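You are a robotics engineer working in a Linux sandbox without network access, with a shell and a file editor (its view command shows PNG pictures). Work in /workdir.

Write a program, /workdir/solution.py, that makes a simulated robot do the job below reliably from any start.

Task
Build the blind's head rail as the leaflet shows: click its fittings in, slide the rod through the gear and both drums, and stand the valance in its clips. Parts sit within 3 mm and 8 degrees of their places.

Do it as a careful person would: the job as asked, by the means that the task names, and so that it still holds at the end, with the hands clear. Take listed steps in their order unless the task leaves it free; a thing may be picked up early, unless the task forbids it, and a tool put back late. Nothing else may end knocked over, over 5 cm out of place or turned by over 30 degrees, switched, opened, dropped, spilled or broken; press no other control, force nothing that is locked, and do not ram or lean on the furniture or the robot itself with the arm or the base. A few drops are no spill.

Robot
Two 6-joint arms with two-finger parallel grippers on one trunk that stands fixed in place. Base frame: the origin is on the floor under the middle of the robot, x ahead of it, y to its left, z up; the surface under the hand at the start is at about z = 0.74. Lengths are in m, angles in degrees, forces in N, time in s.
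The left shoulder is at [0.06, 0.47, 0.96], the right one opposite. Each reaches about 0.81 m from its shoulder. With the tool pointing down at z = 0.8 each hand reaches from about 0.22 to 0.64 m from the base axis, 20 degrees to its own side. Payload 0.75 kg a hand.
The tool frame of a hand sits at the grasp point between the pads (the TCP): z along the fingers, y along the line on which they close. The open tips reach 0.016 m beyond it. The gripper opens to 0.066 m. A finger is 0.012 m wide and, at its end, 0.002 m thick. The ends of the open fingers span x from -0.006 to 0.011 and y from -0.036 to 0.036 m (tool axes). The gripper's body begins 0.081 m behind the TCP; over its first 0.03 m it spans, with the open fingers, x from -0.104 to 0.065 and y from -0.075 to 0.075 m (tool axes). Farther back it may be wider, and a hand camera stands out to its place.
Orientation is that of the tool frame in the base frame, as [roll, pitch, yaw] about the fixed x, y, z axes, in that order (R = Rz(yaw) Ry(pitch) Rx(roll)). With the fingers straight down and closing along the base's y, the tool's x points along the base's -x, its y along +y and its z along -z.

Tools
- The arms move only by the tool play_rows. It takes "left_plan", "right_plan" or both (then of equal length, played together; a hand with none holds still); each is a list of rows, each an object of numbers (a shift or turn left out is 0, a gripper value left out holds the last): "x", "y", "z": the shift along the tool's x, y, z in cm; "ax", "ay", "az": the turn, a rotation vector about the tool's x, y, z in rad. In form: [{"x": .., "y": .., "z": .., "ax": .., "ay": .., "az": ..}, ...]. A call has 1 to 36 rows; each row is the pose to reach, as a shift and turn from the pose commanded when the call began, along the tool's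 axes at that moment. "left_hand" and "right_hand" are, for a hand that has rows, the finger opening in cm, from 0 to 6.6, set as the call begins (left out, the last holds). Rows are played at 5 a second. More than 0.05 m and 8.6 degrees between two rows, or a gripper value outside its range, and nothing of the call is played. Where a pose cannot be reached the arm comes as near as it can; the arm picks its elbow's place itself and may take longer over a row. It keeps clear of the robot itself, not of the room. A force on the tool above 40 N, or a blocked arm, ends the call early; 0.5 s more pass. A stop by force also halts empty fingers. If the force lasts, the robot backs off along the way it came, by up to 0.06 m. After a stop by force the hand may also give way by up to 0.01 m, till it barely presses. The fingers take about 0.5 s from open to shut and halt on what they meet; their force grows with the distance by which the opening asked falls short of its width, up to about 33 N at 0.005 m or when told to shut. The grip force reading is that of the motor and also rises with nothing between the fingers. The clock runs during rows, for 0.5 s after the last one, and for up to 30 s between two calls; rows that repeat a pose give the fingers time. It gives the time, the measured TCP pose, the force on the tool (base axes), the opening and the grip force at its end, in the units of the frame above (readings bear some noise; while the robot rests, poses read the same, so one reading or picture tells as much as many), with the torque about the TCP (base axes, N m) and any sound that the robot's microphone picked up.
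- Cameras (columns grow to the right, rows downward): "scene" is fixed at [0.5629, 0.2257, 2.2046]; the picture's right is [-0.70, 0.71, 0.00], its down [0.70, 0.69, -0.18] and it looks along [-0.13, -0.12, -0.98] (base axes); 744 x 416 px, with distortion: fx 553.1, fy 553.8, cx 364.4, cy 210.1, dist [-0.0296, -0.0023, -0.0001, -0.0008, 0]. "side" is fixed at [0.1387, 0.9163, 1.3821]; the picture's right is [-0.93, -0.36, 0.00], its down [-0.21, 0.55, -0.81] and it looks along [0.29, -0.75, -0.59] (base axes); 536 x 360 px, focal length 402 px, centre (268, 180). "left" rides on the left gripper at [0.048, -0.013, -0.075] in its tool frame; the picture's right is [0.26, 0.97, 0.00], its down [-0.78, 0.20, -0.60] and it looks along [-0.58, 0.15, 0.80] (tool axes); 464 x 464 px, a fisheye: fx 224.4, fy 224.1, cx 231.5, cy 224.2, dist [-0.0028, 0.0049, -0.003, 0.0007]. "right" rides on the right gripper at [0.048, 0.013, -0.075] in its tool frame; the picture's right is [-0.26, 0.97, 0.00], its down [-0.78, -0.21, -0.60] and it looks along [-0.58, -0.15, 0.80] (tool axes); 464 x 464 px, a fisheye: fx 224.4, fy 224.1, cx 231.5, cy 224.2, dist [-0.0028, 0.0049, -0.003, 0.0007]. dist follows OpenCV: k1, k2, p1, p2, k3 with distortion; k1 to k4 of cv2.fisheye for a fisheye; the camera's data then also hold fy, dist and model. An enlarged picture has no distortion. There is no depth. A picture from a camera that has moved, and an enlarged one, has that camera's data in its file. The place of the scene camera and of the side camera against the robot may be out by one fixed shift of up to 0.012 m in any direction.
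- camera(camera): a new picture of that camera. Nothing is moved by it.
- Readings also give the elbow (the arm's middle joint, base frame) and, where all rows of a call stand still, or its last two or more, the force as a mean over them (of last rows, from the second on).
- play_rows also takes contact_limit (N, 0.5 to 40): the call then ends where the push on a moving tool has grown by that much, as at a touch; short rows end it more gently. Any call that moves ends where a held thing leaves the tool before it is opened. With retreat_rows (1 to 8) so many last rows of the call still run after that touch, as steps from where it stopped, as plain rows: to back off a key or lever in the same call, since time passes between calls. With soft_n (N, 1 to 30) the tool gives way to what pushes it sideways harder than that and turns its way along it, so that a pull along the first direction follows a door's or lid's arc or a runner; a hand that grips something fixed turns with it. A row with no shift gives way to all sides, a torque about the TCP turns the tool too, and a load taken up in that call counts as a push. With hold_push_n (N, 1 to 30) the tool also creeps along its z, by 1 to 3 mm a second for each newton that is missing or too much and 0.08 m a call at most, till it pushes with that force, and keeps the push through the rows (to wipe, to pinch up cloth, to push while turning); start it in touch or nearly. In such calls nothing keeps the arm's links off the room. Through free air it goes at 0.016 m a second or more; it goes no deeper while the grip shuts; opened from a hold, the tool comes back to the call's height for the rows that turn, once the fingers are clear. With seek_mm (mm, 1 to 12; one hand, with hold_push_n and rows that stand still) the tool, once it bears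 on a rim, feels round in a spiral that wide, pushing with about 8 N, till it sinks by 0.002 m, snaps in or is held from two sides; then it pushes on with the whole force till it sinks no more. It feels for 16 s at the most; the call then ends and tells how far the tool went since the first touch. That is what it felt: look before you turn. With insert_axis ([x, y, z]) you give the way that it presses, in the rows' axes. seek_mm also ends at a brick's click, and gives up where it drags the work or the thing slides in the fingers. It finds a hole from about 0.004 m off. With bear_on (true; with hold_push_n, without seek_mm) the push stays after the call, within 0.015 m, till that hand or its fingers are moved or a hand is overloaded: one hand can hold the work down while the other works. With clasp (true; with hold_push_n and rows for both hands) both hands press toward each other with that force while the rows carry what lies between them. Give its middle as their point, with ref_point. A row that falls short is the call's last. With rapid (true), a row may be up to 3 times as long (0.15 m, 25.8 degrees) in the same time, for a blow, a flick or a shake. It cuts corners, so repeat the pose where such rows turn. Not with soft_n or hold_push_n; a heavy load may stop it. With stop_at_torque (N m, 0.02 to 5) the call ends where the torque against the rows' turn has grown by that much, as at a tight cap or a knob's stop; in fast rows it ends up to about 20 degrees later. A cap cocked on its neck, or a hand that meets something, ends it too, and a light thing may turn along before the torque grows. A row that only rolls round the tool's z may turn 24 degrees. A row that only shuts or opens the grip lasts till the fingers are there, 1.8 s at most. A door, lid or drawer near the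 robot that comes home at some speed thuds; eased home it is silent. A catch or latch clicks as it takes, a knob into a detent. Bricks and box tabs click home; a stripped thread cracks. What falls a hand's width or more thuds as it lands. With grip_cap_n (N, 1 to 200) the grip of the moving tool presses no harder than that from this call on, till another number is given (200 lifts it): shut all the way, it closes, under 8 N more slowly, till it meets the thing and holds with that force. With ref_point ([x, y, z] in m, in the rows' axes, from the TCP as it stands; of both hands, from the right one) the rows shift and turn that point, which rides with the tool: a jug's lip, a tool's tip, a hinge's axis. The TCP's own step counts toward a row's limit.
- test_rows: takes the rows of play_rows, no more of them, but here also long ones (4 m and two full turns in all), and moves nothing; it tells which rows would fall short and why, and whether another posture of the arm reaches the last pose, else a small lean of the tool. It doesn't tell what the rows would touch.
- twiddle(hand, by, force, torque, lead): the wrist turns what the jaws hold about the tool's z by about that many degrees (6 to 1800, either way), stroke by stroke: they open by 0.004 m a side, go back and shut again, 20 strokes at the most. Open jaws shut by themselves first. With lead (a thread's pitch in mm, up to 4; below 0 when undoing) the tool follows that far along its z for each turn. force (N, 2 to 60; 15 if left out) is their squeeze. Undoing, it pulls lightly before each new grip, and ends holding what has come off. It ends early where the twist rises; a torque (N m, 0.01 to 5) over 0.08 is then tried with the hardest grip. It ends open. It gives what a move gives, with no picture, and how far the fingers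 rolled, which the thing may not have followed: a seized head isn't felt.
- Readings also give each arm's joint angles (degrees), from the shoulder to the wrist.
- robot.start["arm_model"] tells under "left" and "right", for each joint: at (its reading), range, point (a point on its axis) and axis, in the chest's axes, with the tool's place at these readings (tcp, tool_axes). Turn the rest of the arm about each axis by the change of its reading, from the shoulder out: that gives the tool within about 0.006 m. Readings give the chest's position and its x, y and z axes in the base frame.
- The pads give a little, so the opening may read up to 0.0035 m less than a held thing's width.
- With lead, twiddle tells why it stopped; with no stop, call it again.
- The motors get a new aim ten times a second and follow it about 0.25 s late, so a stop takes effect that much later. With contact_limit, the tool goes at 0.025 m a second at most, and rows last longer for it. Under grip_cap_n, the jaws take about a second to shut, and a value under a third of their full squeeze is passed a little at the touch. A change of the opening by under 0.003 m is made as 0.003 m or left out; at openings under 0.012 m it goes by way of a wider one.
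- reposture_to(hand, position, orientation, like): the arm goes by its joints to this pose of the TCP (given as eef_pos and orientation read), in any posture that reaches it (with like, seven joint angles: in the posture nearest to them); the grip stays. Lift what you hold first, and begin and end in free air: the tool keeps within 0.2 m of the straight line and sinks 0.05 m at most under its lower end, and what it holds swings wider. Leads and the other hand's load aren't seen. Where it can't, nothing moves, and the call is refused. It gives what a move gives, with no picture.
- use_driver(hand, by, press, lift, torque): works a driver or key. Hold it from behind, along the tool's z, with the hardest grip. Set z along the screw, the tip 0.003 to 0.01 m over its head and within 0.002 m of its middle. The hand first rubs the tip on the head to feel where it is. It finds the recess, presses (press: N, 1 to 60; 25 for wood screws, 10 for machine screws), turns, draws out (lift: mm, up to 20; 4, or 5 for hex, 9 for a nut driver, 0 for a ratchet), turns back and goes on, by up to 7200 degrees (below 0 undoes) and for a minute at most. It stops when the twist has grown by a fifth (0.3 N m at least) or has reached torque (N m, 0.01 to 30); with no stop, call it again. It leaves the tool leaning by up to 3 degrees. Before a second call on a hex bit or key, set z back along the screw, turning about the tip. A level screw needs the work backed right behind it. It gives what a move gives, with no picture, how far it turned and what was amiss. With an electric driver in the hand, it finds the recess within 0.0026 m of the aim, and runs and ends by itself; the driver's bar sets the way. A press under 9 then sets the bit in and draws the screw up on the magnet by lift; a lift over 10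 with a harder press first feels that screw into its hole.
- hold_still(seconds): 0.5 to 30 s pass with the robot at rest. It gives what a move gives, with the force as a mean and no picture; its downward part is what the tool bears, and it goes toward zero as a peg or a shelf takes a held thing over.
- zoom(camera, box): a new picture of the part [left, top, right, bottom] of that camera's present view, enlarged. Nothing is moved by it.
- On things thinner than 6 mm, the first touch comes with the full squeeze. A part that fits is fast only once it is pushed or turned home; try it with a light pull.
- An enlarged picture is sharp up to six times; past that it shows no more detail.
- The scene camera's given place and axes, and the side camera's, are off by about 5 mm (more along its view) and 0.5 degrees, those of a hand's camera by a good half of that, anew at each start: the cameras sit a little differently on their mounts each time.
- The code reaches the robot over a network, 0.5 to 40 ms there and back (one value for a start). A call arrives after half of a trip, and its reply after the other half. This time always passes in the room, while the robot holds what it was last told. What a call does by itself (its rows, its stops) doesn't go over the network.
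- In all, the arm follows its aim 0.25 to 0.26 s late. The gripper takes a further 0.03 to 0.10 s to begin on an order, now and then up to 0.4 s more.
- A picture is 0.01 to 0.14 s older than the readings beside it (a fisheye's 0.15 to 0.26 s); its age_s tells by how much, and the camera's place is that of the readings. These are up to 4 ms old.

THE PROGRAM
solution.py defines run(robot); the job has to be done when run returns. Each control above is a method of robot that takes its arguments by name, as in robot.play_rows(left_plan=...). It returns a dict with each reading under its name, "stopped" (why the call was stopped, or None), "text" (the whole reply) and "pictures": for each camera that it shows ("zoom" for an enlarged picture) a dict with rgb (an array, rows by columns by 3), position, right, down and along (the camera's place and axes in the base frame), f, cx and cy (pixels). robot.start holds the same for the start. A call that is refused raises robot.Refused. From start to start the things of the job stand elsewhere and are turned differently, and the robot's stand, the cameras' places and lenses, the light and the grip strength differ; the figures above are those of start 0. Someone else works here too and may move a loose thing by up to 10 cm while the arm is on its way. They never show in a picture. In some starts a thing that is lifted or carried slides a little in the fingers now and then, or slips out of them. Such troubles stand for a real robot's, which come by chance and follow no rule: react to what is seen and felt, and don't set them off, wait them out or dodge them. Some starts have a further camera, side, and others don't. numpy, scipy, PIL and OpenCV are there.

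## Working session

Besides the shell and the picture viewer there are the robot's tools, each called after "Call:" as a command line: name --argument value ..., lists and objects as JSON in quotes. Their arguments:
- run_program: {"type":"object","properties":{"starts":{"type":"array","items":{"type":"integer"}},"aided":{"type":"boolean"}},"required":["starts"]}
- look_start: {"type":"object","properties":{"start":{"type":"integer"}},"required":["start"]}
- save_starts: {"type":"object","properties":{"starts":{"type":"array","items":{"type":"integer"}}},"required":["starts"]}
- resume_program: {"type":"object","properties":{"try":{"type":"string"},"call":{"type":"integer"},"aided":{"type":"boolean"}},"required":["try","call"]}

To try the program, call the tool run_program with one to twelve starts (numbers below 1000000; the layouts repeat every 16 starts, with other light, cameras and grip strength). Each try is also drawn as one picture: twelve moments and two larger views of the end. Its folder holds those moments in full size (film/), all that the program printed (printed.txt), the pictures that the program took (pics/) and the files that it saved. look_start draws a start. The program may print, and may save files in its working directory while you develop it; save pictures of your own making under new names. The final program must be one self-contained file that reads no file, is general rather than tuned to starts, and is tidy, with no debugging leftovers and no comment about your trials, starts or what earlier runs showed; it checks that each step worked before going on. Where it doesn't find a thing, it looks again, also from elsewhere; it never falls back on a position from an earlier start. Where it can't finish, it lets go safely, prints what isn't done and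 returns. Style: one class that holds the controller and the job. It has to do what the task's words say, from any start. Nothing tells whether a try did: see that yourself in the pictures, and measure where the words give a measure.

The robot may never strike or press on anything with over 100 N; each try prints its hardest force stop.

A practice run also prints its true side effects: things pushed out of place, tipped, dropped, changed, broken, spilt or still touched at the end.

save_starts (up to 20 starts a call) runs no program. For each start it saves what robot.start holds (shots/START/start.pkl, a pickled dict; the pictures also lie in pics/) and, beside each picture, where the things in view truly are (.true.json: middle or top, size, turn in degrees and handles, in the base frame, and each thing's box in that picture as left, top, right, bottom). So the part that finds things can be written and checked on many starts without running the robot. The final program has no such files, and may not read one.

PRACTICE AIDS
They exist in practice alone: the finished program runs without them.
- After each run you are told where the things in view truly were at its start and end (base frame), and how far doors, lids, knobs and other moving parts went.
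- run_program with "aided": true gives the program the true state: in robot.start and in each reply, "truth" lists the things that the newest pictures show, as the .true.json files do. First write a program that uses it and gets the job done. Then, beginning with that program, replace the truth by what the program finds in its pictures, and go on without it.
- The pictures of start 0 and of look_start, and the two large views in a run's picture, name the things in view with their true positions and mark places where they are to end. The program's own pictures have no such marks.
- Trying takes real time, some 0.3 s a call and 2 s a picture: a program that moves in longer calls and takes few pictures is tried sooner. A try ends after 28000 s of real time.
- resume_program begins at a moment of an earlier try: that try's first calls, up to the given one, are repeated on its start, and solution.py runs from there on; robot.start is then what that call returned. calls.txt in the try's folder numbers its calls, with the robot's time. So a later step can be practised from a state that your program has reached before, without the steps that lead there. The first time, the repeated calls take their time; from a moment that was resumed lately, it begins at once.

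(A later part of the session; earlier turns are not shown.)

```bash
cd /workdir && cat src/e_find.py src/m_class.py
```

```text
# ---------------------------------------------------------------- finding things in a view from above

GRAIN = 0.8 * MM                            # the size of a pixel on the table
WORK_AREA = (0.15, 0.86, -0.46, 0.82)       # x from, x to, y from, y to


def overhead(views, area):
    """Joins pictures from one place, a list of (picture, camera pose), into one that looks straight down."""
    eye = views[0][1][:3, 3]
    xs, ys = np.arange(area[1], area[0], -GRAIN), np.arange(area[3], area[2], -GRAIN)
    grid = np.stack(np.broadcast_arrays(xs[:, None], ys[None], TABLE), -1)
    total, weights = np.zeros(grid.shape, np.float32), np.zeros(grid.shape[:2], np.float32)
    coarse = cv2.resize(grid, None, fx=0.25, fy=0.25, interpolation=cv2.INTER_AREA)
    for picture, camera in views:
        points = apply(inverse(camera), coarse)
        pixels = project(picture, points)
        inside = in_picture(picture, points, pixels, 1).astype(np.uint8)
        weight = np.minimum(cv2.distanceTransform(inside, cv2.DIST_L1, 3), 6) ** 2 * (picture['f'] / 1000) ** 8
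        pixels, weight = (cv2.resize(a.astype(np.float32), None, fx=4, fy=4) for a in (pixels, weight))
        window = np.s_[:min(len(xs), len(weight)), :min(len(ys), weight.shape[1])]
        total[window] += (sample(picture['rgb'], pixels) * weight[..., None])[window]
        weights[window] += weight[window]
    valid = weights > 0
    rgb = total / np.where(valid, weights, 1)[..., None]
    rgb[~valid] = np.median(rgb[::5, ::5][valid[::5, ::5]], axis=0)
    return dict(rgb=rgb, valid=valid, position=eye, right=-Y, down=-X, along=-Z, f=(eye[2] - TABLE) / GRAIN,
                cx=(ys[0] - eye[1]) / GRAIN + 0.5, cy=(xs[0] - eye[0]) / GRAIN + 0.5)


def spot_at(picture, camera, pixel, height):
    """The point on the table under the place, this high above it, that a pixel of a view from above shows."""
    ray = camera[:3, :3] @ (pixel[0] + 0.5 - picture['cx'], pixel[1] + 0.5 - picture['cy'], picture['f'])
    return camera[:3, 3] + ray * (TABLE + height - camera[2, 3]) / ray[2] - height * Z


def silhouette(picture, body, frame, mask=None, value=1):
    """The pixels that a body covers; its pose is given in the camera's frame."""
    mask = np.zeros(picture['rgb'].shape[:2], np.uint8) if mask is None else mask
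    for corners in np.split(project(picture, apply(frame, body.corners)), body.splits):
        cv2.fillConvexPoly(mask, cv2.convexHull(np.rint(np.clip(corners, -4000, 4000) * 8).astype(np.int32)), value, shift=3)
    return mask


def outline_matches(picture, camera, body, frames, reach, cell, others=()):
    """Slides each of these poses over the table, and gives the best place of each with how well its edges match."""
    if ('maps', cell) not in picture:
        maps = direction_maps(prepare(picture), np.s_[:, :], cell)
        maps = cv2.GaussianBlur(cv2.dilate(maps, np.ones((2, 2), np.uint8), anchor=(1, 1)), (0, 0), 0.8)
        picture['maps', cell] = np.ascontiguousarray((maps - 0.5 * cv2.blur(maps, (11, 11))).transpose(2, 0, 1))
    span, back, matches = int(reach / GRAIN / cell), inverse(camera), []
    maps = picture['maps', cell]
    for frame in frames:
        edges = edge_samples(picture, [(body, back @ frame), *others], 0, 3.0, 70)
        if len(edges.points) < 10:
            continue
        pixels, normals, _ = edge_geometry(picture, back @ frame, edges)
        directions = np.rint(np.arctan2(normals[:, 1], normals[:, 0]) * 8 / math.pi).astype(int) % 8
        score = np.zeros((2 * span + 1, 2 * span + 1), np.float32)
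        for (u, v), direction, weight in zip(((pixels + 0.5) / cell + 0.5).astype(int) - span, directions, edges.weight):
            patch = maps[direction, max(v, 0):max(v + 2 * span + 1, 0), max(u, 0):max(u + 2 * span + 1, 0)]
            score[max(-v, 0):max(-v, 0) + patch.shape[0], max(-u, 0):max(-u, 0) + patch.shape[1]] += np.float32(weight) * patch
        v, u = np.unravel_index(score.argmax(), score.shape)
        step = camera[:3, :2] @ (u - span, v - span) * cell * (camera[2, 3] - frame[2, 3] - 0.01) / picture['f']
        matches.append((score.max() / edges.weight.sum(), pose((*step[:2], 0)) @ frame))
    return sorted(matches, key=lambda match: -match[0])


def lying_spread(camera, frame, place, spin, lift=0.1, tilt=0.1):
    """The spread, in the camera's axes, of a pose that may be off along the table (mm, degrees)."""
    return np.kron(np.eye(2), camera[:3, :3].T) @ np.diag(np.array([place, place, lift, tilt, tilt, spin]) * np.repeat([MM, DEG], 3))


def tints(picture):
    """Each pixel's colour against the table's around it."""
    if 'tints' not in picture:
        red, green, blue = np.log(prepare(picture)['smooth'][::2, ::2] + 4).transpose(2, 0, 1)
        colour = np.stack([(red + green + blue) / 3, red - green, blue - green], -1)
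        valid = picture['valid'][::2, ::2]
        small, known = colour[::4, ::4], valid[::4, ::4]
        points = small[known][::7] / (0.25, 0.03, 0.04)
        table = np.broadcast_to(points[np.argmax([(np.abs(points - p).max(1) < 1).sum() for p in points[::20]]) * 20]
                                * (0.25, 0.03, 0.04), small.shape)
        for _ in range(2):
            weight = (known & (np.abs(small - table) < (0.35, 0.06, 0.08)).all(2)).astype(np.float32)[..., None]
            table = ((cv2.GaussianBlur(small * weight, (0, 0), 10) + 0.01 * table)
                     / (cv2.GaussianBlur(weight, (0, 0), 10)[..., None] + 0.01))
        picture['tints'] = (colour - cv2.resize(table.astype(np.float32), colour.shape[1::-1])) * valid[..., None]
    return picture['tints']


def likeness(picture, kind):
    """How much each pixel, at half the picture's size, has this kind's colour rather than the table's."""
    def distance(shade):
        return cv2.transform(((tints(picture) - shade[:3]) / shade[3:]) ** 2, np.ones((1, 3)))

    if kind.name not in picture:
        own = np.exp(-np.min([distance(shade) for shade in kind.tint], axis=0) / 4)
        picture[kind.name] = own * (1 - np.exp(-distance(np.float32([0, 0, 0, 0.25, 0.04, 0.05])) / 3))
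    return picture[kind.name]


def colour_spots(picture, camera, kind, free, most):
    """Places and turns at which a patch of this kind's colour and size stands out from what is around it."""
    field = cv2.resize((likeness(picture, kind) - 0.3 * kind.long) * free, None, fx=0.5, fy=0.5, interpolation=cv2.INTER_AREA)
    middle = np.array(field.shape[::-1]) * 2
    spot = spot_at(picture, camera, middle, 0)
    best, turns = np.zeros_like(field), np.zeros_like(field)
    for yaw in range(-126, -53, 4) if kind.long else range(0, 180, 30):
        shape = silhouette(picture, kind.body, inverse(camera) @ pose(spot) @ turn(Z, yaw) @ kind.rests[0])
        shape = cv2.resize(shape.astype(np.float32), field.shape[::-1], interpolation=cv2.INTER_AREA)
        ring = cv2.dilate(shape, np.ones((9, 9), np.uint8)) - cv2.dilate(shape, np.ones((3, 3), np.uint8))
        left, top, width, height = cv2.boundingRect(np.vstack([cv2.findNonZero(ring), [[middle // 4]]]).astype(np.int32))
        kernel = (shape / shape.sum() - ring / ring.sum())[top:top + height, left:left + width]
        score = cv2.filter2D(field, -1, kernel, anchor=tuple(int(v) for v in middle // 4 - (left, top)),
                             borderType=cv2.BORDER_CONSTANT)
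        turns[score > best], best = yaw, np.maximum(best, score)
    spots = []
    while len(spots) < most and best.max() > 0.08:
        v, u = np.unravel_index(best.argmax(), best.shape)
        spots.append((spot_at(picture, camera, (4 * u + 2, 4 * v + 2), 0), float(turns[v, u])))
        cv2.circle(best, (int(u), int(v)), 9, 0, -1)
    return spots


def near_board(known, point):
    """Whether a small thing at this point may be lying on the board or leaning on it."""
    return any(body is BOARD.body and (np.abs(apply(inverse(frame), point)[:2]) < body.high[:2] + 0.028).all()
               for body, frame in known)


def sighting(picture, camera, kind, spot, yaw, known, free):
    """The pose near a spot in which this kind of thing explains the picture best, or None."""
    back, best = inverse(camera), None
    others = [(body, back @ frame) for body, frame in known if body is not BOARD.body
              and np.linalg.norm(apply(frame, body.centre) - spot) < body.radius + 0.1]
    yaws = yaw + np.arange(-6, 6.1, 1) if kind.long else range(0, 180 if kind.rolls else 360, 10)
    leaning = not kind.long and near_board(known, spot)
    for rest in kind.rests:
        frames = [pose(spot + leaning * 0.003 * Z) @ turn(Z, angle) @ rest for angle in yaws]
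        matches = outline_matches(picture, camera, kind.body, frames, 0.06 if kind.long else 0.02, 2, others)
        for match, frame in matches[:6 if leaning else 3]:
            if match < 0.15 or (best and match < 0.8 * best.match):
                break
            spread = lying_spread(camera, frame, 2, 1 if kind.long else 6, *((3, 10) if leaning else ()))
            fit = fit_edges(picture, [(kind.body, back @ frame), *others], 1, spread, leaning or kind.long)
            if fit is not None:
                shape = silhouette(picture, kind.body, fit.frames[0])
                colour = float(likeness(picture, kind)[(shape[::2, ::2] > 0) & free].sum() / (shape[::2, ::2].sum() + 1))
                merit = math.sqrt(fit.amount[0]) * (fit.found[0] - 0.22) * min(colour / 0.35, 1)
                if best is None or merit > best.merit:
                    best = Record(kind=kind, frame=camera @ fit.frames[0], found=fit.found[0], colour=colour, merit=merit,
                                  match=match, shape=shape, leaning=leaning)
    return best


def find_things(picture, camera, wanted, known):
    """Looks for the wanted kinds (one entry for each thing) apart from the known things, a list of (body, pose)."""
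    wanted, taken = list(wanted), np.zeros(picture['rgb'].shape[:2], np.uint8)
    under, margin = taken.copy(), np.ones((5, 5), np.uint8)
    for body, frame in known:
        silhouette(picture, body, inverse(camera) @ frame, under if body is BOARD.body else taken)
    colour = tints(picture)
    wooden = (cv2.dilate(under, margin)[::2, ::2] > 0) & (colour[..., 1] < 0.2 - 0.17 * colour[..., 0]) & (colour[..., 2] < 0)
    free = ((cv2.dilate(taken, margin) == 0) & picture['valid'])[::2, ::2] & ~wooden
    sightings = [sighting(picture, camera, kind, spot, yaw, known, free) for kind in {id(kind): kind for kind in wanted}.values()
                 for spot, yaw in colour_spots(picture, camera, kind, free, 2 if kind.long else 6)]
    found = []
    for seen in sorted(filter(None, sightings), key=lambda seen: -seen.merit):
        fresh = (seen.shape > taken).sum() > 0.6 * seen.shape.sum()
        if fresh and seen.merit > 1.2 and any(kind is seen.kind for kind in wanted):
            wanted.pop([kind is seen.kind for kind in wanted].index(True))
            taken |= seen.shape
            found.append(seen)
    return found


# ---------------------------------------------------------------- the job

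DOUBT_UNITS = np.repeat([MM, DEG], 3)
JOINT_PLAY = np.array([0.04, 0.04, 0.05, 0.08, 0.08, 0.1]) * DEG
ARM_DOUBT = np.concatenate([np.array([1.6, 0.8, 0.8, 3, 3, 3]) * DEG, JOINT_PLAY, [0.3 * MM] * 3])


class HeadRailJob:
    """Drives both arms, keeps track of where everything is, and builds the head rail."""

    def __init__(self, robot):
        self.robot, self.sounds = robot, ''
        self.covariance, self.nodes, self.things = np.zeros((0, 0)), [], []
        self.arms = [Record(name=name, side=side, at=self.grow(ARM_DOUBT), errors=np.zeros(15), joints=np.zeros(6),
                            chain=arm_chain(robot.start['arm_model'][name], robot.start['chest position']),
                            opening=OPEN, load=np.zeros(6), held=None) for name, side in (('left', 1), ('right', -1))]
        self.read(robot.start)
        for arm in self.arms:
            mount = inverse(arm.reading) @ camera_pose(robot.start['pictures'][arm.name])
            arm.camera = self.add_node(mount, arm, (3, 3, 3, 0.3, 0.3, 0.3))
        self.scene = self.add_node(pose(robot.start['pictures']['scene']['position'], np.array([-Y, -X, -Z]).T), None,
                                   (7, 7, 10, 0.5, 0.5, 0.5))

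    # ------------------------------------------------------------ driving the arms

    def read(self, reply):
        """Takes in a reply's readings; the joint angles are sharpened by the finer reading of the tool's pose."""
        weight = np.array([1 / (0.05 * MM)] * 3 + [1 / (0.04 * DEG)] * 3)
        for arm in self.arms:
            if arm.name + '_eef_pos' in reply:
                axes = Rotation.from_euler('xyz', reply[arm.name + '_orientation'], degrees=True).as_matrix()
                arm.reading = pose(reply[arm.name + '_eef_pos'], axes)
                q = np.array(reply[arm.name + '_joint angles'])[USED_JOINTS] * arm.chain.signs * DEG
                rates = joint_rates(arm.chain, q, arm.reading[:3, 3]) * weight[:, None]
                miss = gap(arm.reading, forward(arm.chain, q)) * weight
                self.note_joints(arm, q + np.linalg.solve(rates.T @ rates + np.eye(6) * weight[3] ** 2, rates.T @ miss))
                arm.width = reply[arm.name + '_grip_width']
                arm.force = np.array(reply.get(arm.name + '_mean force', reply[arm.name + '_contact_force']))
        self.sounds += ' '.join(line for line in reply['text'].splitlines() if 'sound' in line or 'hear' in line)
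        return reply

    def take_over(self, arm):
        """Sets the arm's aim to where it stands, so that the commanded pose is known again."""
        arm.aim = arm.joints - sag(arm.chain, arm.joints)
        arm.command, like = forward(arm.chain, arm.aim), np.zeros(7)
        like[USED_JOINTS] = arm.aim * arm.chain.signs / DEG
        angles = Rotation.from_matrix(arm.command[:3, :3]).as_euler('xyz', degrees=True)
        self.read(self.robot.reposture_to(hand=arm.name, position=arm.command[:3, 3].tolist(),
                                          orientation=angles.tolist(), like=like.tolist()))

    def play(self, arm, aims, opening=None, pace=1.0):
        """Sends the motors through these joint aims. Raises RuntimeError if the robot stops on the way."""
        steps, aim, command = [], arm.aim, arm.command
        for goal in aims:
            goal = np.clip(goal, arm.chain.low + 0.3 * DEG, arm.chain.high - 0.3 * DEG)
            count = 1
            while True:
                between = [aim + (goal - aim) * (k + 1) / count for k in range(count)]
                frames = [forward(arm.chain, q) for q in between]
                moves = np.array([gap(b, a) for a, b in zip([command] + frames, frames)])
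                excess = max(np.linalg.norm(moves[:, :3], axis=1).max() / 0.04,
                             np.linalg.norm(moves[:, 3:], axis=1).max() / (8 * DEG),
                             np.abs(goal - aim).max() / count / (10 * DEG)) / pace
                if excess <= 1:
                    break
                count = math.ceil(count * excess)
            steps += zip(between, frames)
            aim, command = goal, frames[-1]
        if opening is not None:
            arm.opening = min(max(opening, 0.0), OPEN)
        while steps:
            rows, back = [], inverse(arm.command)
            while steps and len(rows) < 36:
                step = gap(back @ steps[0][1], np.eye(4))
                if np.linalg.norm(step[3:]) > 165 * DEG:
                    break
                rows.append(dict(zip(('x', 'y', 'z', 'ax', 'ay', 'az'), (step * (100, 100, 100, 1, 1, 1)).tolist())))
                arm.aim, arm.command = steps.pop(0)
            order = {arm.name + '_plan': rows}
            if opening is not None:
                order[arm.name + '_hand'], opening = float(100 * arm.opening), None
            stopped = self.read(self.robot.play_rows(**order))['stopped']
            if stopped:
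                self.take_over(arm)
                raise RuntimeError(f'the {arm.name} arm was stopped: {stopped}')

    def follow(self, arm, path, opening=None, pace=1.0, rest=1):
        """Moves through these joint readings, with each aim set ahead by the joint's friction and sag."""
        aims, before, lead = [], arm.joints, np.zeros(6)
        for q in path:
            lead = np.clip(lead + 8 * (q - before), -FRICTION, FRICTION)
            aims.append(q + lead - sag(arm.chain, q) + GIVE * arm.load)
            before = q
        self.play(arm, aims + aims[-1:] * rest, opening, pace)
```

```bash
cd /workdir && cat src/n_know.py f13.py f14.py f11.py f1.py f9.py dev.py x5.py
```

```text
    # ------------------------------------------------------------ knowing where things are
    #
    # One Kalman filter holds the arms' joint errors, the cameras' places and the things' poses. Cameras and things
    # are nodes: each has a frame in its parent, which is the room (None), an arm's tool or another thing.

    def grow(self, spreads):
        """Adds independent errors to the filter and gives the index of the first."""
        at = len(self.covariance)
        self.covariance = np.pad(self.covariance, (0, len(spreads)))
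        self.covariance[at:, at:] = np.diag(np.square(spreads))
        return at

    def add_node(self, frame, parent, doubt, **more):
        self.nodes.append(Record(at=self.grow(doubt * DOUBT_UNITS), frame=frame, parent=parent, **more))
        return self.nodes[-1]

    def loosen(self, node, doubt):
        """Allows for a movement of this size (mm and degrees, in the parent's axes) that nobody has seen."""
        span = slice(node.at, node.at + 6)
        self.covariance[span, span] += np.diag(np.square(doubt * DOUBT_UNITS))

    def note_joints(self, arm, q):
        """Takes new joint readings. A joint that has moved has taken up its play anew."""
        kept = np.exp(-np.abs(q - arm.joints) / (3 * DEG))
        offsets, play = np.arange(arm.at, arm.at + 6), np.arange(arm.at + 6, arm.at + 12)
        arm.errors[6:12] *= kept
        self.covariance[play] *= kept[:, None]
        self.covariance[:, play] *= kept
        self.covariance[play, play] += (1 - kept ** 2) * JOINT_PLAY ** 2
        self.covariance[offsets, offsets] += np.abs(q - arm.joints) * (0.015 * DEG) ** 2
        arm.joints = q

    @staticmethod
    def tool_at(arm, q):
        """Where the tool truly is at these joint readings."""
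        return pose(arm.errors[12:]) @ forward(arm.chain, q + arm.errors[:6] + arm.errors[6:12])

    def place(self, node):
        if node is None:
            return np.eye(4)
        if node in self.arms:
            return self.tool_at(node, node.joints)
        return self.place(node.parent) @ node.frame

    def rates(self, node, point):
        """How the filter's errors nudge a frame at this point that rides on the node."""
        out = np.zeros((6, len(self.covariance)))
        while node is not None and node not in self.arms:
            if node.at is not None:
                parent = self.place(node.parent)
                out[:, node.at:node.at + 6] = np.kron(np.eye(2), parent[:3, :3])
                out[:3, node.at + 3:node.at + 6] = cross_matrix(apply(parent, node.frame[:3, 3]) - point) @ parent[:3, :3]
            node = node.parent
        if node is not None:
            out[:, node.at:node.at + 12] = np.tile(joint_rates(node.chain, node.joints + node.errors[:6], point), 2)
            out[:3, node.at + 12:node.at + 15] = np.eye(3)
        return out

    def relative_rates(self, node, other):
        """How the filter's errors nudge the node as seen from the other one."""
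        point = self.place(node)[:3, 3]
        return np.kron(np.eye(2), self.place(other)[:3, :3].T) @ (self.rates(node, point) - self.rates(other, point))

    def relative(self, node, other):
        return inverse(self.place(other)) @ self.place(node)

    def attach(self, thing, parent, doubt):
        """From now on the thing rides on this parent."""
        rates, span = self.relative_rates(thing, parent), slice(thing.at, thing.at + 6)
        thing.frame, thing.parent = self.relative(thing, parent), parent
        self.covariance[span] = rates @ self.covariance
        self.covariance[:, span] = self.covariance @ rates.T
        self.loosen(thing, doubt)

    def set_pose(self, thing, parent, frame, doubt):
        """Forgets what was known of the thing and starts again from this pose in the parent."""
        thing.parent, thing.frame = parent, frame
        self.covariance[thing.at:thing.at + 6] = self.covariance[:, thing.at:thing.at + 6] = 0
        self.loosen(thing, doubt)

    def update(self, rates, information, pull):
        """Takes in a measurement of rates @ errors, given by its information and its pull."""
        spread = self.covariance @ rates.T
        gain = spread @ np.linalg.inv(np.eye(len(rates)) + information @ rates @ spread)
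        step = gain @ pull
        self.covariance -= gain @ information @ spread.T
        self.covariance = (self.covariance + self.covariance.T) / 2
        for arm in self.arms:
            arm.errors += step[arm.at:arm.at + 15]
        for node in self.nodes:
            node.frame = nudge(node.frame, step[node.at:node.at + 6])

    # ------------------------------------------------------------ measuring in pictures

    def fingers(self, arm):
        return [Record(at=None, parent=arm, frame=pose(side * arm.width / 2 * Y), kind=Record(body=body))
                for side, body in zip((1, -1), FINGERS)]

    def screens(self, camera, but=()):
        """All that may hide a thing from this camera, as (body, pose in the room)."""
        found = [(thing.kind.body, self.place(thing)) for thing in self.things if thing not in but and not thing.lost]
        for arm in self.arms:
            if camera.parent is arm:
                found.append((PALM, self.place(arm)))
                for finger, root in zip(self.fingers(arm), FINGER_ROOTS):
                    found += [(body, self.place(finger)) for body in (root, finger.kind.body)
                              if all(body is not thing.kind.body for thing in but)]
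        return found + [(PLATFORM, np.eye(4))]

    def fit(self, picture, camera, things):
        """Fits these things together to the picture, within what the filter allows. Nothing is learnt yet."""
        back = inverse(self.place(camera))
        rates = np.vstack([self.relative_rates(thing, camera) for thing in things])
        floor = np.concatenate([np.repeat([0.12 * MM + 0.0006 * np.linalg.norm(self.relative(thing, camera)[:3, 3]),
                                           0.1 * MM / thing.kind.body.radius], 3) for thing in things]) ** 2
        sizes, axes = np.linalg.eigh(1.5 * rates @ self.covariance @ rates.T + np.diag(floor))
        items = [(thing.kind.body, back @ self.place(thing)) for thing in things]
        fit = fit_edges(picture, items + [(body, back @ frame) for body, frame in self.screens(camera, things)],
                        len(things), axes * np.sqrt(sizes))
        if fit is not None:
            fit.rates, fit.floor = rates, floor
            fit.step = np.concatenate([gap(frame, item[1]) for frame, item in zip(fit.frames, items)])
        return fit

    def learn(self, fit, good):
        """Takes the fitted poses of the good things into the filter."""
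        used = np.repeat(good, 6)
        information = fit.information * np.outer(used, used)
        soften = np.linalg.inv(np.eye(len(used)) + information * fit.floor)
        self.update(fit.rates, soften @ information, soften @ (fit.gradient * used + information @ fit.step))

    def in_view(self, picture, camera, thing):
        """How many pixels of this thing's edges the picture should show."""
        back = inverse(self.place(camera))
        items = [(thing.kind.body, self.place(thing))] + self.screens(camera, [thing])
        return 5 * edge_samples(picture, [(body, back @ frame) for body, frame in items], 0, 5.0, 400).weight.sum()

    def measure(self, picture, camera, things, least=0.3):
        """Measures these things together. Tells for each whether the picture shows it where it is expected."""
        fit = self.fit(picture, camera, things)
        if fit is None:
            return np.zeros(len(things), bool)
        good = (fit.found > least) & (fit.amount > 15)
        self.learn(fit, good)
        for thing, found in zip(things, fit.found):
            thing.found = found
        return good
from f9 import *
class R: pass
def setup(s):
    L=LOG(s); r=R(); r.start=L['start']; j=HeadRailJob(r); pic=scene_of(L); C=j.place(j.scene)
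    fn=f'/tmp/found{s}.pkl'
    ALL={k.name:k for k in FITTINGS+[RAIL,BOARD,REST,LEAFLET,ROD,VALANCE]}
    if not os.path.exists(fn):
        known=[(PLATFORM,np.eye(4))]; big=find_things(pic,C,[RAIL,BOARD,REST],known); out=[(f.kind,f.frame,False) for f in big]
        for f in big:
            if f.kind is REST: out+=[(VALANCE,f.frame@shift(0,43.3,6),False),(ROD,f.frame@shift(0,0,19)@turn(X,30),False)]
        for w in ([LEAFLET],[k for k in FITTINGS for _ in range(k.count)]):
            out+=[(f.kind,f.frame,f.leaning) for f in find_things(pic,C,w,known+[(k.body,F) for k,F,_ in out])]
        pickle.dump([(k.name,F,l) for k,F,l in out],open(fn,'wb'))
    for n,F,l in pickle.load(open(fn,'rb')):
        t=j.add_node(F,None,np.array((15,15,3,8,8,3) if l else (15,15,0.1,0.1,0.1,3)),kind=ALL[n],lost=False); j.things.append(t)
    return L,j,pic
def anchor(j,pic,t):
    back=inverse(j.place(j.scene)); items=[(t.kind.body,back@j.place(t))]+[(b,back@f) for b,f in j.screens(j.scene,[t])]
    rates=j.relative_rates(t,j.scene); 
    lean=j.covariance[t.at+2,t.at+2]>1e-6
    fit=fit_edges(pic,items,1,lying_spread(j.place(j.scene),None,1,2,*((1,3) if lean else ())),False)
    fit.rates=rates; fit.floor=np.repeat([0.4*MM,0.4*MM/t.kind.body.radius],3)**2; fit.step=gap(fit.frames[0],items[0][1])
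    P=np.diag([1,1,0,0,0,1.]) if not lean else np.eye(6)
    j.learn(fit,[True])
if __name__=='__main__':
  for s in map(int,sys.argv[1:]):
    L,j,pic=setup(s)
    for t in j.things: anchor(j,pic,t)
    t0=time.time(); ims=[]
    for h,q,T,p in L['views']:
        if p.get('model')!='fisheye': continue
        arm=j.arms[h=='right']; j.note_joints(arm,q); arm.width=0.066
        first=not hasattr(arm,'seen'); arm.seen=True
        fg=j.measure(p,arm.camera,j.fingers(arm))
        vis=sorted([(j.in_view(p,arm.camera,t),k) for k,t in enumerate(j.things)],reverse=True)
        ts=[j.things[k] for v,k in vis if v>80 and j.things[k].kind is not LEAFLET][:10]
        before=j.place(arm); g=j.measure(p,arm.camera,ts); d=gap(j.place(arm),before)
        print(s,h[0],fg*1,' '.join(f'{t.kind.name.split()[-1][:2]}{t.found*100:.0f}' for t in ts),'|',d[:3]/MM,d[3:]/DEG)
    print('time',round(time.time()-t0,1),[a.errors[:6]/DEG for a in j.arms],[np.sqrt(np.diag(j.covariance))[a.at:a.at+6]/DEG for a in j.arms])
    tr=[]
    for t in L['truth']:
        tr.append(min((apply(j.place(u),u.kind.body.centre)-t['centre'] for u in j.things if u.kind.name==t['name']),key=np.linalg.norm)/MM)
    tr=np.array(tr); print('truth miss',np.median(tr,0),np.median(np.abs(tr),0),np.abs(tr).max(0))
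from f13 import *
def report(j,L):
    tr=[]
    for t in L['truth']:
        tr.append(min((apply(j.place(u),u.kind.body.centre)-t['centre'] for u in j.things if u.kind.name==t['name']),key=np.linalg.norm)/MM)
    tr=np.array(tr); return np.median(tr,0),np.median(np.abs(tr-np.median(tr,0)),0)
for s in map(int,sys.argv[1:]):
    L,j,pic=setup(s); P0=j.covariance.copy()
    for rnd in range(3):
        j.covariance=P0.copy(); D=[]; F=[]
        for t in j.things: anchor(j,pic,t)
        for h,q,T,p in L['views']:
            if p.get('model')!='fisheye': continue
            arm=j.arms[h=='right']; j.note_joints(arm,q); arm.width=0.066
            fg=j.measure(p,arm.camera,j.fingers(arm))
            vis=sorted([(j.in_view(p,arm.camera,t),k) for k,t in enumerate(j.things)],reverse=True)
            ts=[j.things[k] for v,k in vis if v>80 and j.things[k].kind is not LEAFLET][:10]
            before=j.place(arm); g=j.measure(p,arm.camera,ts); D.append(gap(j.place(arm),before)); F.append(np.mean([t.found for t in ts]))
        print(s,rnd,*report(j,L),[a.errors[:6]/DEG for a in j.arms],round(np.mean(F),3),round(min(F),2))
from f9 import *
D=pickle.load(open('det.pkl','rb'))
for s in map(int,sys.argv[1:]) if sys.argv[1:] else range(16,32):
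    L=LOG(s); pic=scene_of(L); C=camera_pose(pic); t0=time.time()
    known=[(PLATFORM,np.eye(4))]
    big=find_things(pic,C,[RAIL,BOARD,REST],known); t1=time.time()
    known+=[(f.kind.body,f.frame) for f in big]
    for f in big:
        if f.kind is REST: known+=[(VALANCE.body,f.frame@shift(0,43.3,6)),(ROD.body,f.frame@shift(0,0,19)@turn(X,30))]
    lf=find_things(pic,C,[LEAFLET],known); big+=lf; known+=[(f.kind.body,f.frame) for f in lf]
    small=find_things(pic,C,[k for k in FITTINGS for _ in range(k.count)],known)
    txt=[]
    for f in big+small:
        d=min([np.linalg.norm(apply(f.frame,f.kind.body.centre)-apply(F,f.kind.body.centre)) for n,F,*_ in D[s] if n==f.kind.name] or [0])/MM
        if d>2 or f.merit<2 or f.kind is LEAFLET or f.colour<0.4: txt.append(f"{f.kind.name.split()[-1][:4]}:{f.merit:.1f}/{f.found:.2f}/{f.colour:.1f}"+(f'!{d:.0f}' if d>2 else ''))
    print(s,round(t1-t0,1),round(time.time()-t1,1),len(big),len(small),' '.join(txt))
    cv2.imwrite(f'v/det{s}.png',overlay(pic,[(b,inverse(C)@F) for b,F in known[1:]+[(f.kind.body,f.frame) for f in small]],scale=1))
from dev import *
def LOG(s):
    return pickle.load(open(glob.glob(f'runs/01[67]_start{s}/log.pkl')[0],'rb'))
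def topdown(L,res=0.0008,z=0.745,xr=(0.12,0.85),yr=(-0.42,0.8)):
    xs=np.arange(xr[1],xr[0],-res); ys=np.arange(yr[1],yr[0],-res)
    Yg,Xg=np.meshgrid(ys,xs); P=np.stack([Xg,Yg,np.full_like(Xg,z)],-1)
    acc=np.zeros(Xg.shape+(3,),np.float32); ws=np.zeros(Xg.shape,np.float32)
    for p,wt0 in [(L['scene'],1e-6)]+[(t,1) for t in L['tiles']]:
        uv=project(p,apply(inverse(camera_pose(p)),P)).astype(np.float32); h,w=p['rgb'].shape[:2]
        wt=wt0*np.clip(np.minimum(np.minimum(uv[...,0],w-1-uv[...,0]),np.minimum(uv[...,1],h-1-uv[...,1])),0,30)
        acc+=cv2.remap(p['rgb'],uv[...,0],uv[...,1],cv2.INTER_LINEAR)*wt[...,None]; ws+=wt
    return (acc/(ws[...,None]+1e-12)).clip(0,255).astype(np.uint8),xs,ys
if __name__=='__main__':
    for s in range(16,32):
        L=LOG(s); im,xs,ys=topdown(L); cv2.imwrite(f'v/top{s}.png',im[...,::-1]); print(s,len(L['tiles']),L['tiles'][0]['rgb'].shape,L['scene']['position'],L['scene']['along'],'side' in L['start']['pictures'])
from f1 import *
KINDS={k.name:k for k in FITTINGS+[RAIL,ROD,VALANCE]}
def scene_of(L): return overhead([(p,camera_pose(p)) for p in [L['scene']]+L['tiles']],WORK_AREA)
if __name__=='__main__':
    out={}
    for s in range(16,32):
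        L=LOG(s); t0=time.time(); pic=scene_of(L); C=camera_pose(pic); t1=time.time(); res=[]
        for t in L['truth']:
            k=KINDS[t['name']]
            if k in (ROD,VALANCE): continue
            rests=k.rests[:1] if k is not CLIP else k.rests[1:3]
            yaws=range(0,360,10) if k is not RAIL else np.arange(-100,-80,1)
            m=outline_matches(pic,C,k.body,[pose([*t['centre'][:2],TABLE])@turn(Z,y)@r for r in rests for y in yaws],0.025,2)
            fs=[fit_edges(pic,[(k.body,inverse(C)@f)],1,lying_spread(C,f,2,5),False) for _,f in m[:3]]
            fs=[f for f in fs if f is not None]
            if not fs: continue
            f=max(fs,key=lambda f:f.found[0]); res.append((k.name,C@f.frames[0],f.found[0],m[0][0],t))
        print(s,round(t1-t0,1),round(time.time()-t1,1),' '.join(f'{n.split()[1][:4]}:{f:.2f}/{m:.2f}' for n,_,f,m,_ in res))
        out[s]=res
        cv2.imwrite(f'v/det{s}.png',overlay(pic,[(KINDS[n].body,inverse(C)@F) for n,F,*_ in res],scale=1))
    pickle.dump(out,open('det.pkl','wb'))
import os
os.environ.setdefault('OMP_NUM_THREADS','1'); os.environ.setdefault('OPENBLAS_NUM_THREADS','1')
import glob,json,pickle,sys,time
import mk
open('/tmp/all.py','w').write(mk.source())
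exec(compile(mk.source(),'/tmp/all.py','exec'))
from mont import mont
from truth import truth
np.set_printoptions(precision=2,suppress=True,linewidth=200)
def load(f):
    p=json.load(open(f[:-4]+'.json')); p={k:(np.array(v) if isinstance(v,list) else v) for k,v in p.items()}; p['rgb']=cv2.imread(f)[...,::-1].copy(); p['file']=f; return p
def overlay(pic,items,count=None,scale=2,gamma=0.75,crop=None,fit=None):
    im=(255*(pic['rgb'][...,::-1]/255.)**gamma).astype(np.uint8); im=cv2.resize(im,None,fx=scale,fy=scale,interpolation=cv2.INTER_CUBIC)
    cols=[(0,255,0),(0,0,255),(255,0,255),(0,255,255),(255,255,0)]; allp=[]
    for k in range(count or len(items)):
        e=edge_samples(pic,items,k,2.5,1500)
        px=(project(pic,apply(items[k][1],e.points))+0.5)*scale-0.5; allp.append(px)
        for u,v in px: cv2.circle(im,(int(u*16),int(v*16)),8,cols[k%5],-1,cv2.LINE_AA,4)
    if crop and len(allp[0]):
        c=(allp[0].min(0)+allp[0].max(0))/2; im=cv2.getRectSubPix(im,(crop,crop),(float(round(c[0])),float(round(c[1]))))
    return im
def spread6(t,r): return np.diag([t*MM]*3+[r*DEG]*3)
import pickle
def slim(r): return {k:v for k,v in r.items() if k not in('pictures','truth')}
class J(HeadRailJob):
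    def start_estimate(s): pass
    def note_joints(s,arm,q): arm.joints=q
def run(robot):
    j=J(robot); st=robot.start; out=dict(start=st,tiles=[],views=[],moves=[])
    def fol(arm,path,**k):
        j.follow(arm,path,**k); out['moves'].append((arm.name,path[-1],arm.aim,arm.joints))
    park=lambda arm:np.array([75*arm.side,-30,115,0,95,0])*DEG
    for arm in j.arms: j.take_over(arm)
    for arm in j.arms:
        up=arm.joints.copy(); up[1]=min(up[1],0); up[2]=95*DEG-up[1]
        fol(arm,[up,park(arm)])
    pic=robot.camera(camera='scene')['pictures']['scene']; out['scene']=pic
    C=camera_pose(pic); H,W=pic['rgb'].shape[:2]
    g=np.array([(x,y,0.75) for x in np.arange(0.17,0.78,0.01) for y in np.arange(-0.42,0.8,0.01)])
    px=project(pic,apply(inverse(C),g)); px=px[(px[:,0]>0)&(px[:,0]<W)&(px[:,1]>0)&(px[:,1]<H)]
    k=(C[2,3]-0.74)/pic['f']/0.0008; w,h=W/k,H/k
    y0,y1=px[:,1].min(),px[:,1].max(); ny=int(np.ceil((y1-y0)/(h-6)))
    for top in np.linspace(max(y0-3,0),min(y1+3,H)-h,ny):
        xs=px[(px[:,1]>=top)&(px[:,1]<=top+h),0]; nx=int(np.ceil((xs.max()-xs.min())/(w-6)))
        for left in np.linspace(max(xs.min()-3,0),min(xs.max()+3,W)-w,nx):
            left=min(max(left,0),W-w)
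            out['tiles'].append(robot.zoom(camera='scene',box=[int(left),int(top),int(left+w),int(top+h)])['pictures']['zoom'])
    T={t['name']:t for t in st['truth']}
    if 'head rail' not in T: T={t['name']:t for t in robot.camera(camera='scene')['truth']}
    out['truth']=robot.camera(camera='scene')['truth']
    rail=pose(T['head rail']['centre'])@turn(Z,T['head rail']['yaw'])
    for arm in j.arms:
        ch=arm.chain
        for along,reach,high,roll,pitch,spin in ((-0.2,0.42,0.24,0,0,0),(0.0,0.52,0.19,-20,-15,-130),(-0.1,0.36,0.17,20,-25,-40),(-0.25,0.5,0.16,15,10,60),(-0.05,0.45,0.18,-15,-20,150)):
            P=apply(rail,[along*arm.side,0,0])-ch.shoulder; az=np.arctan2(P[1],P[0]); r=min(reach,np.hypot(*P[:2]))
            G=pose([ch.shoulder[0]+r*np.cos(az),ch.shoulder[1]+r*np.sin(az),0.74+high])@turn(Z,az/DEG)@turn(Y,pitch)@turn(X,roll)@DOWN@turn(Z,spin)
            q=solve_joints(ch,G); fol(arm,[q],rest=2)
            r=robot.camera(camera=arm.name); j.read(r); out['views'].append((arm.name,arm.joints,arm.reading,r['pictures'][arm.name]))
        if arm.name=='left' and abs(T['head rail']['centre'][0]-0.42)<0.006 and T['head rail']['centre'][1]>0.2:
            R=pose(T['tilt rod']['centre'])@turn(Z,T['tilt rod']['yaw']); P=apply(R,[-0.12,0.02,0])
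            for yaw,pitch in ((0,0),(80,-25),(-80,-25),(160,10)):
                A=turn(Z,yaw)@turn(Y,pitch)@DOWN; G=pose(P-A[:3,:3]@np.array([0.02,0,0.1]),A[:3,:3]); q=solve_joints(ch,G)
                fol(arm,[solve_joints(ch,pose(G[:3,3]+[0,0,0.06],G[:3,:3])),q],rest=2)
                r=robot.camera(camera=arm.name); j.read(r); p=r['pictures'][arm.name]; u=project(p,apply(inverse(camera_pose(p)),P[None]))[0]
                z=robot.zoom(camera='left',box=[int(u[0]-70),int(u[1]-70),int(u[0]+70),int(u[1]+70)])['pictures']['zoom']
                out['views']+=[(arm.name,arm.joints,arm.reading,p),(arm.name,arm.joints,arm.reading,z)]
                fol(arm,[solve_joints(ch,pose(G[:3,3]+[0,0,0.06],G[:3,:3]))])
        fol(arm,[park(arm)])
    pickle.dump(out,open('log.pkl','wb'))
```

View /workdir/start0/pics/000_scene.png

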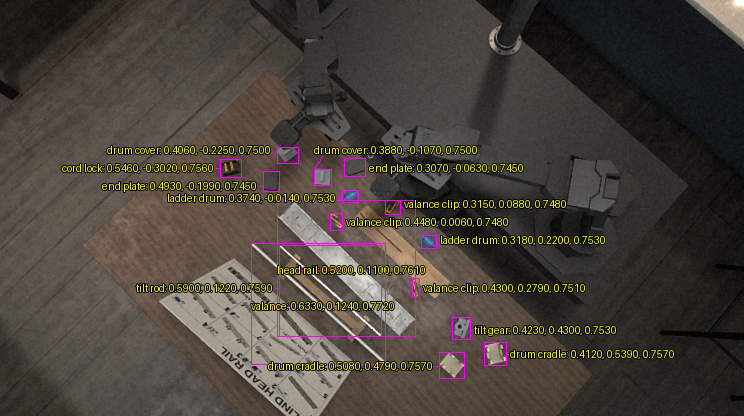

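```bash
cd /workdir && ls v | tr '\n' ' '; ls runs | tr '\n' ' '; cat truth.py mont.py; cat shots/0/*/000_scene.true.json 2>/dev/null | head -c 1500; ls shots/0 shots/0/*
```

```text
all0.png all1.png det16.png det17.png det18.png det19.png det20.png det21.png det22.png det23.png det24.png det25.png det26.png det27.png det28.png det29.png det30.png det31.png leaf.png left.png m.png m2.png right.png scene.png side.png top16.png top17.png top18.png top19.png top20.png top21.png top22.png top23.png top24.png top25.png top26.png top27.png top28.png top29.png top30.png top31.png 002_start0 003_start4 004_start4 005_start4 006_start0 007_start0 008_start1 008_start4 008_start9 009_start0 010_start0 010_start1 010_start20 010_start3 010_start9 011_start0 012_start0 012_start1 012_start3 013_start0 013_start2 014_start0 015_start0 016_start16 016_start17 016_start18 016_start19 016_start20 016_start21 016_start22 016_start23 017_start24 017_start25 017_start26 017_start27 017_start28 017_start29 017_start30 017_start31 import json,glob
def truth(i):
    T={}
    for f in glob.glob(f'shots/{i}/pics/*.true.json'):
        for t in json.load(open(f))['things']: T[(t['name'],tuple(t['centre']))]=t
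    return [T[k] for k in sorted(T)]
import sys,cv2,numpy as np,glob
def mont(files,cols,out,scale=1.0,rot=False,label=True):
    ims=[]
    for f in files:
        im=cv2.imread(f) if isinstance(f,str) else f
        if rot: im=cv2.rotate(im,cv2.ROTATE_180)
        if scale!=1: im=cv2.resize(im,None,fx=scale,fy=scale,interpolation=cv2.INTER_CUBIC if scale>1 else cv2.INTER_AREA)
        im=im.copy()
        if label and isinstance(f,str): cv2.putText(im,f.split('/')[-1][:-4],(3,14),0,0.5,(0,255,255),1)
        ims.append(im)
    H=max(i.shape[0] for i in ims); W=max(i.shape[1] for i in ims)
    rows=(len(ims)+cols-1)//cols
    g=np.zeros((rows*H,cols*W,3),np.uint8)
    for k,i in enumerate(ims): g[k//cols*H:k//cols*H+i.shape[0],k%cols*W:k%cols*W+i.shape[1]]=i
    cv2.imwrite(out,g)
if __name__=='__main__':
    mont(sys.argv[4:],int(sys.argv[1]),'v/m.png',float(sys.argv[2]),sys.argv[3]=='r')
{"time_s": 0.0, "things": [{"name": "head rail", "centre": [0.52, 0.11, 0.761], "size": [0.444, 0.057, 0.043], "yaw": -90.0, "tilt": 0, "foot_top_z": [0.74, 0.783], "box": [277, 200, 415, 336]}, {"name": "ladder drum", "centre": [0.374, -0.014, 0.753], "size": [0.04, 0.025, 0.025], "yaw": 166.0, "tilt": 0, "foot_top_z": [0.74, 0.765], "box": [342, 190, 358, 202]}, {"name": "ladder drum", "centre": [0.318, 0.22, 0.753], "size": [0.04, 0.025, 0.025], "yaw": -87.0, "tilt": 0, "foot_top_z": [0.74, 0.765], "box": [421, 235, 436, 248]}, {"name": "tilt rod", "centre": [0.59, 0.122, 0.759], "size": [0.352, 0.007, 0.006], "yaw": -87.0, "tilt": 0, "foot_top_z": [0.756, 0.762], "box": [279, 245, 381, 336]}, {"name": "valance", "centre": [0.633, 0.124, 0.772], "size": [0.45, 0.006, 0.052], "yaw": -87.0, "tilt": 0, "foot_top_z": [0.746, 0.798], "box": [251, 243, 385, 364]}, {"name": "tilt gear", "centre":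 [0.423, 0.43, 0.753], "size": [0.026, 0.05, 0.033], "yaw": -68.0, "tilt": 90, "foot_top_z": [0.74, 0.766], "box": [452, 317, 470, 339]}, {"name": "cord lock", "centre": [0.546, -0.302, 0.756], "size": [0.032, 0.05, 0.032], "yaw": -121.0, "tilt": 0, "foot_top_z": [0.74, 0.772], "box": [220, 159, 241, 177]}, {"name": "drum cradle", "centre": [0.508, 0.479, 0.757], "size": [0.04, 0.05, 0.035], "yaw": 2.0, "tilt": 0, "foot_top_z": [0.74, 0.775], "box": [439, 352, 464, 378]}, {"name": "drum cover", "centre": [0.388, -0.107, 0.75], "size": [0.042, 0.044, 0.02], "yaw": -49.0, "tilt": 0, "foot_tshots/0/start.pkl

shots/0:
pics
start.pkl

shots/0/pics:
000_left.json
000_left.png
000_left.true.json
000_right.json
000_right.png
000_right.true.json
000_scene.json
000_scene.png
000_scene.true.json
000_side.json
000_side.png
000_side.true.json
```

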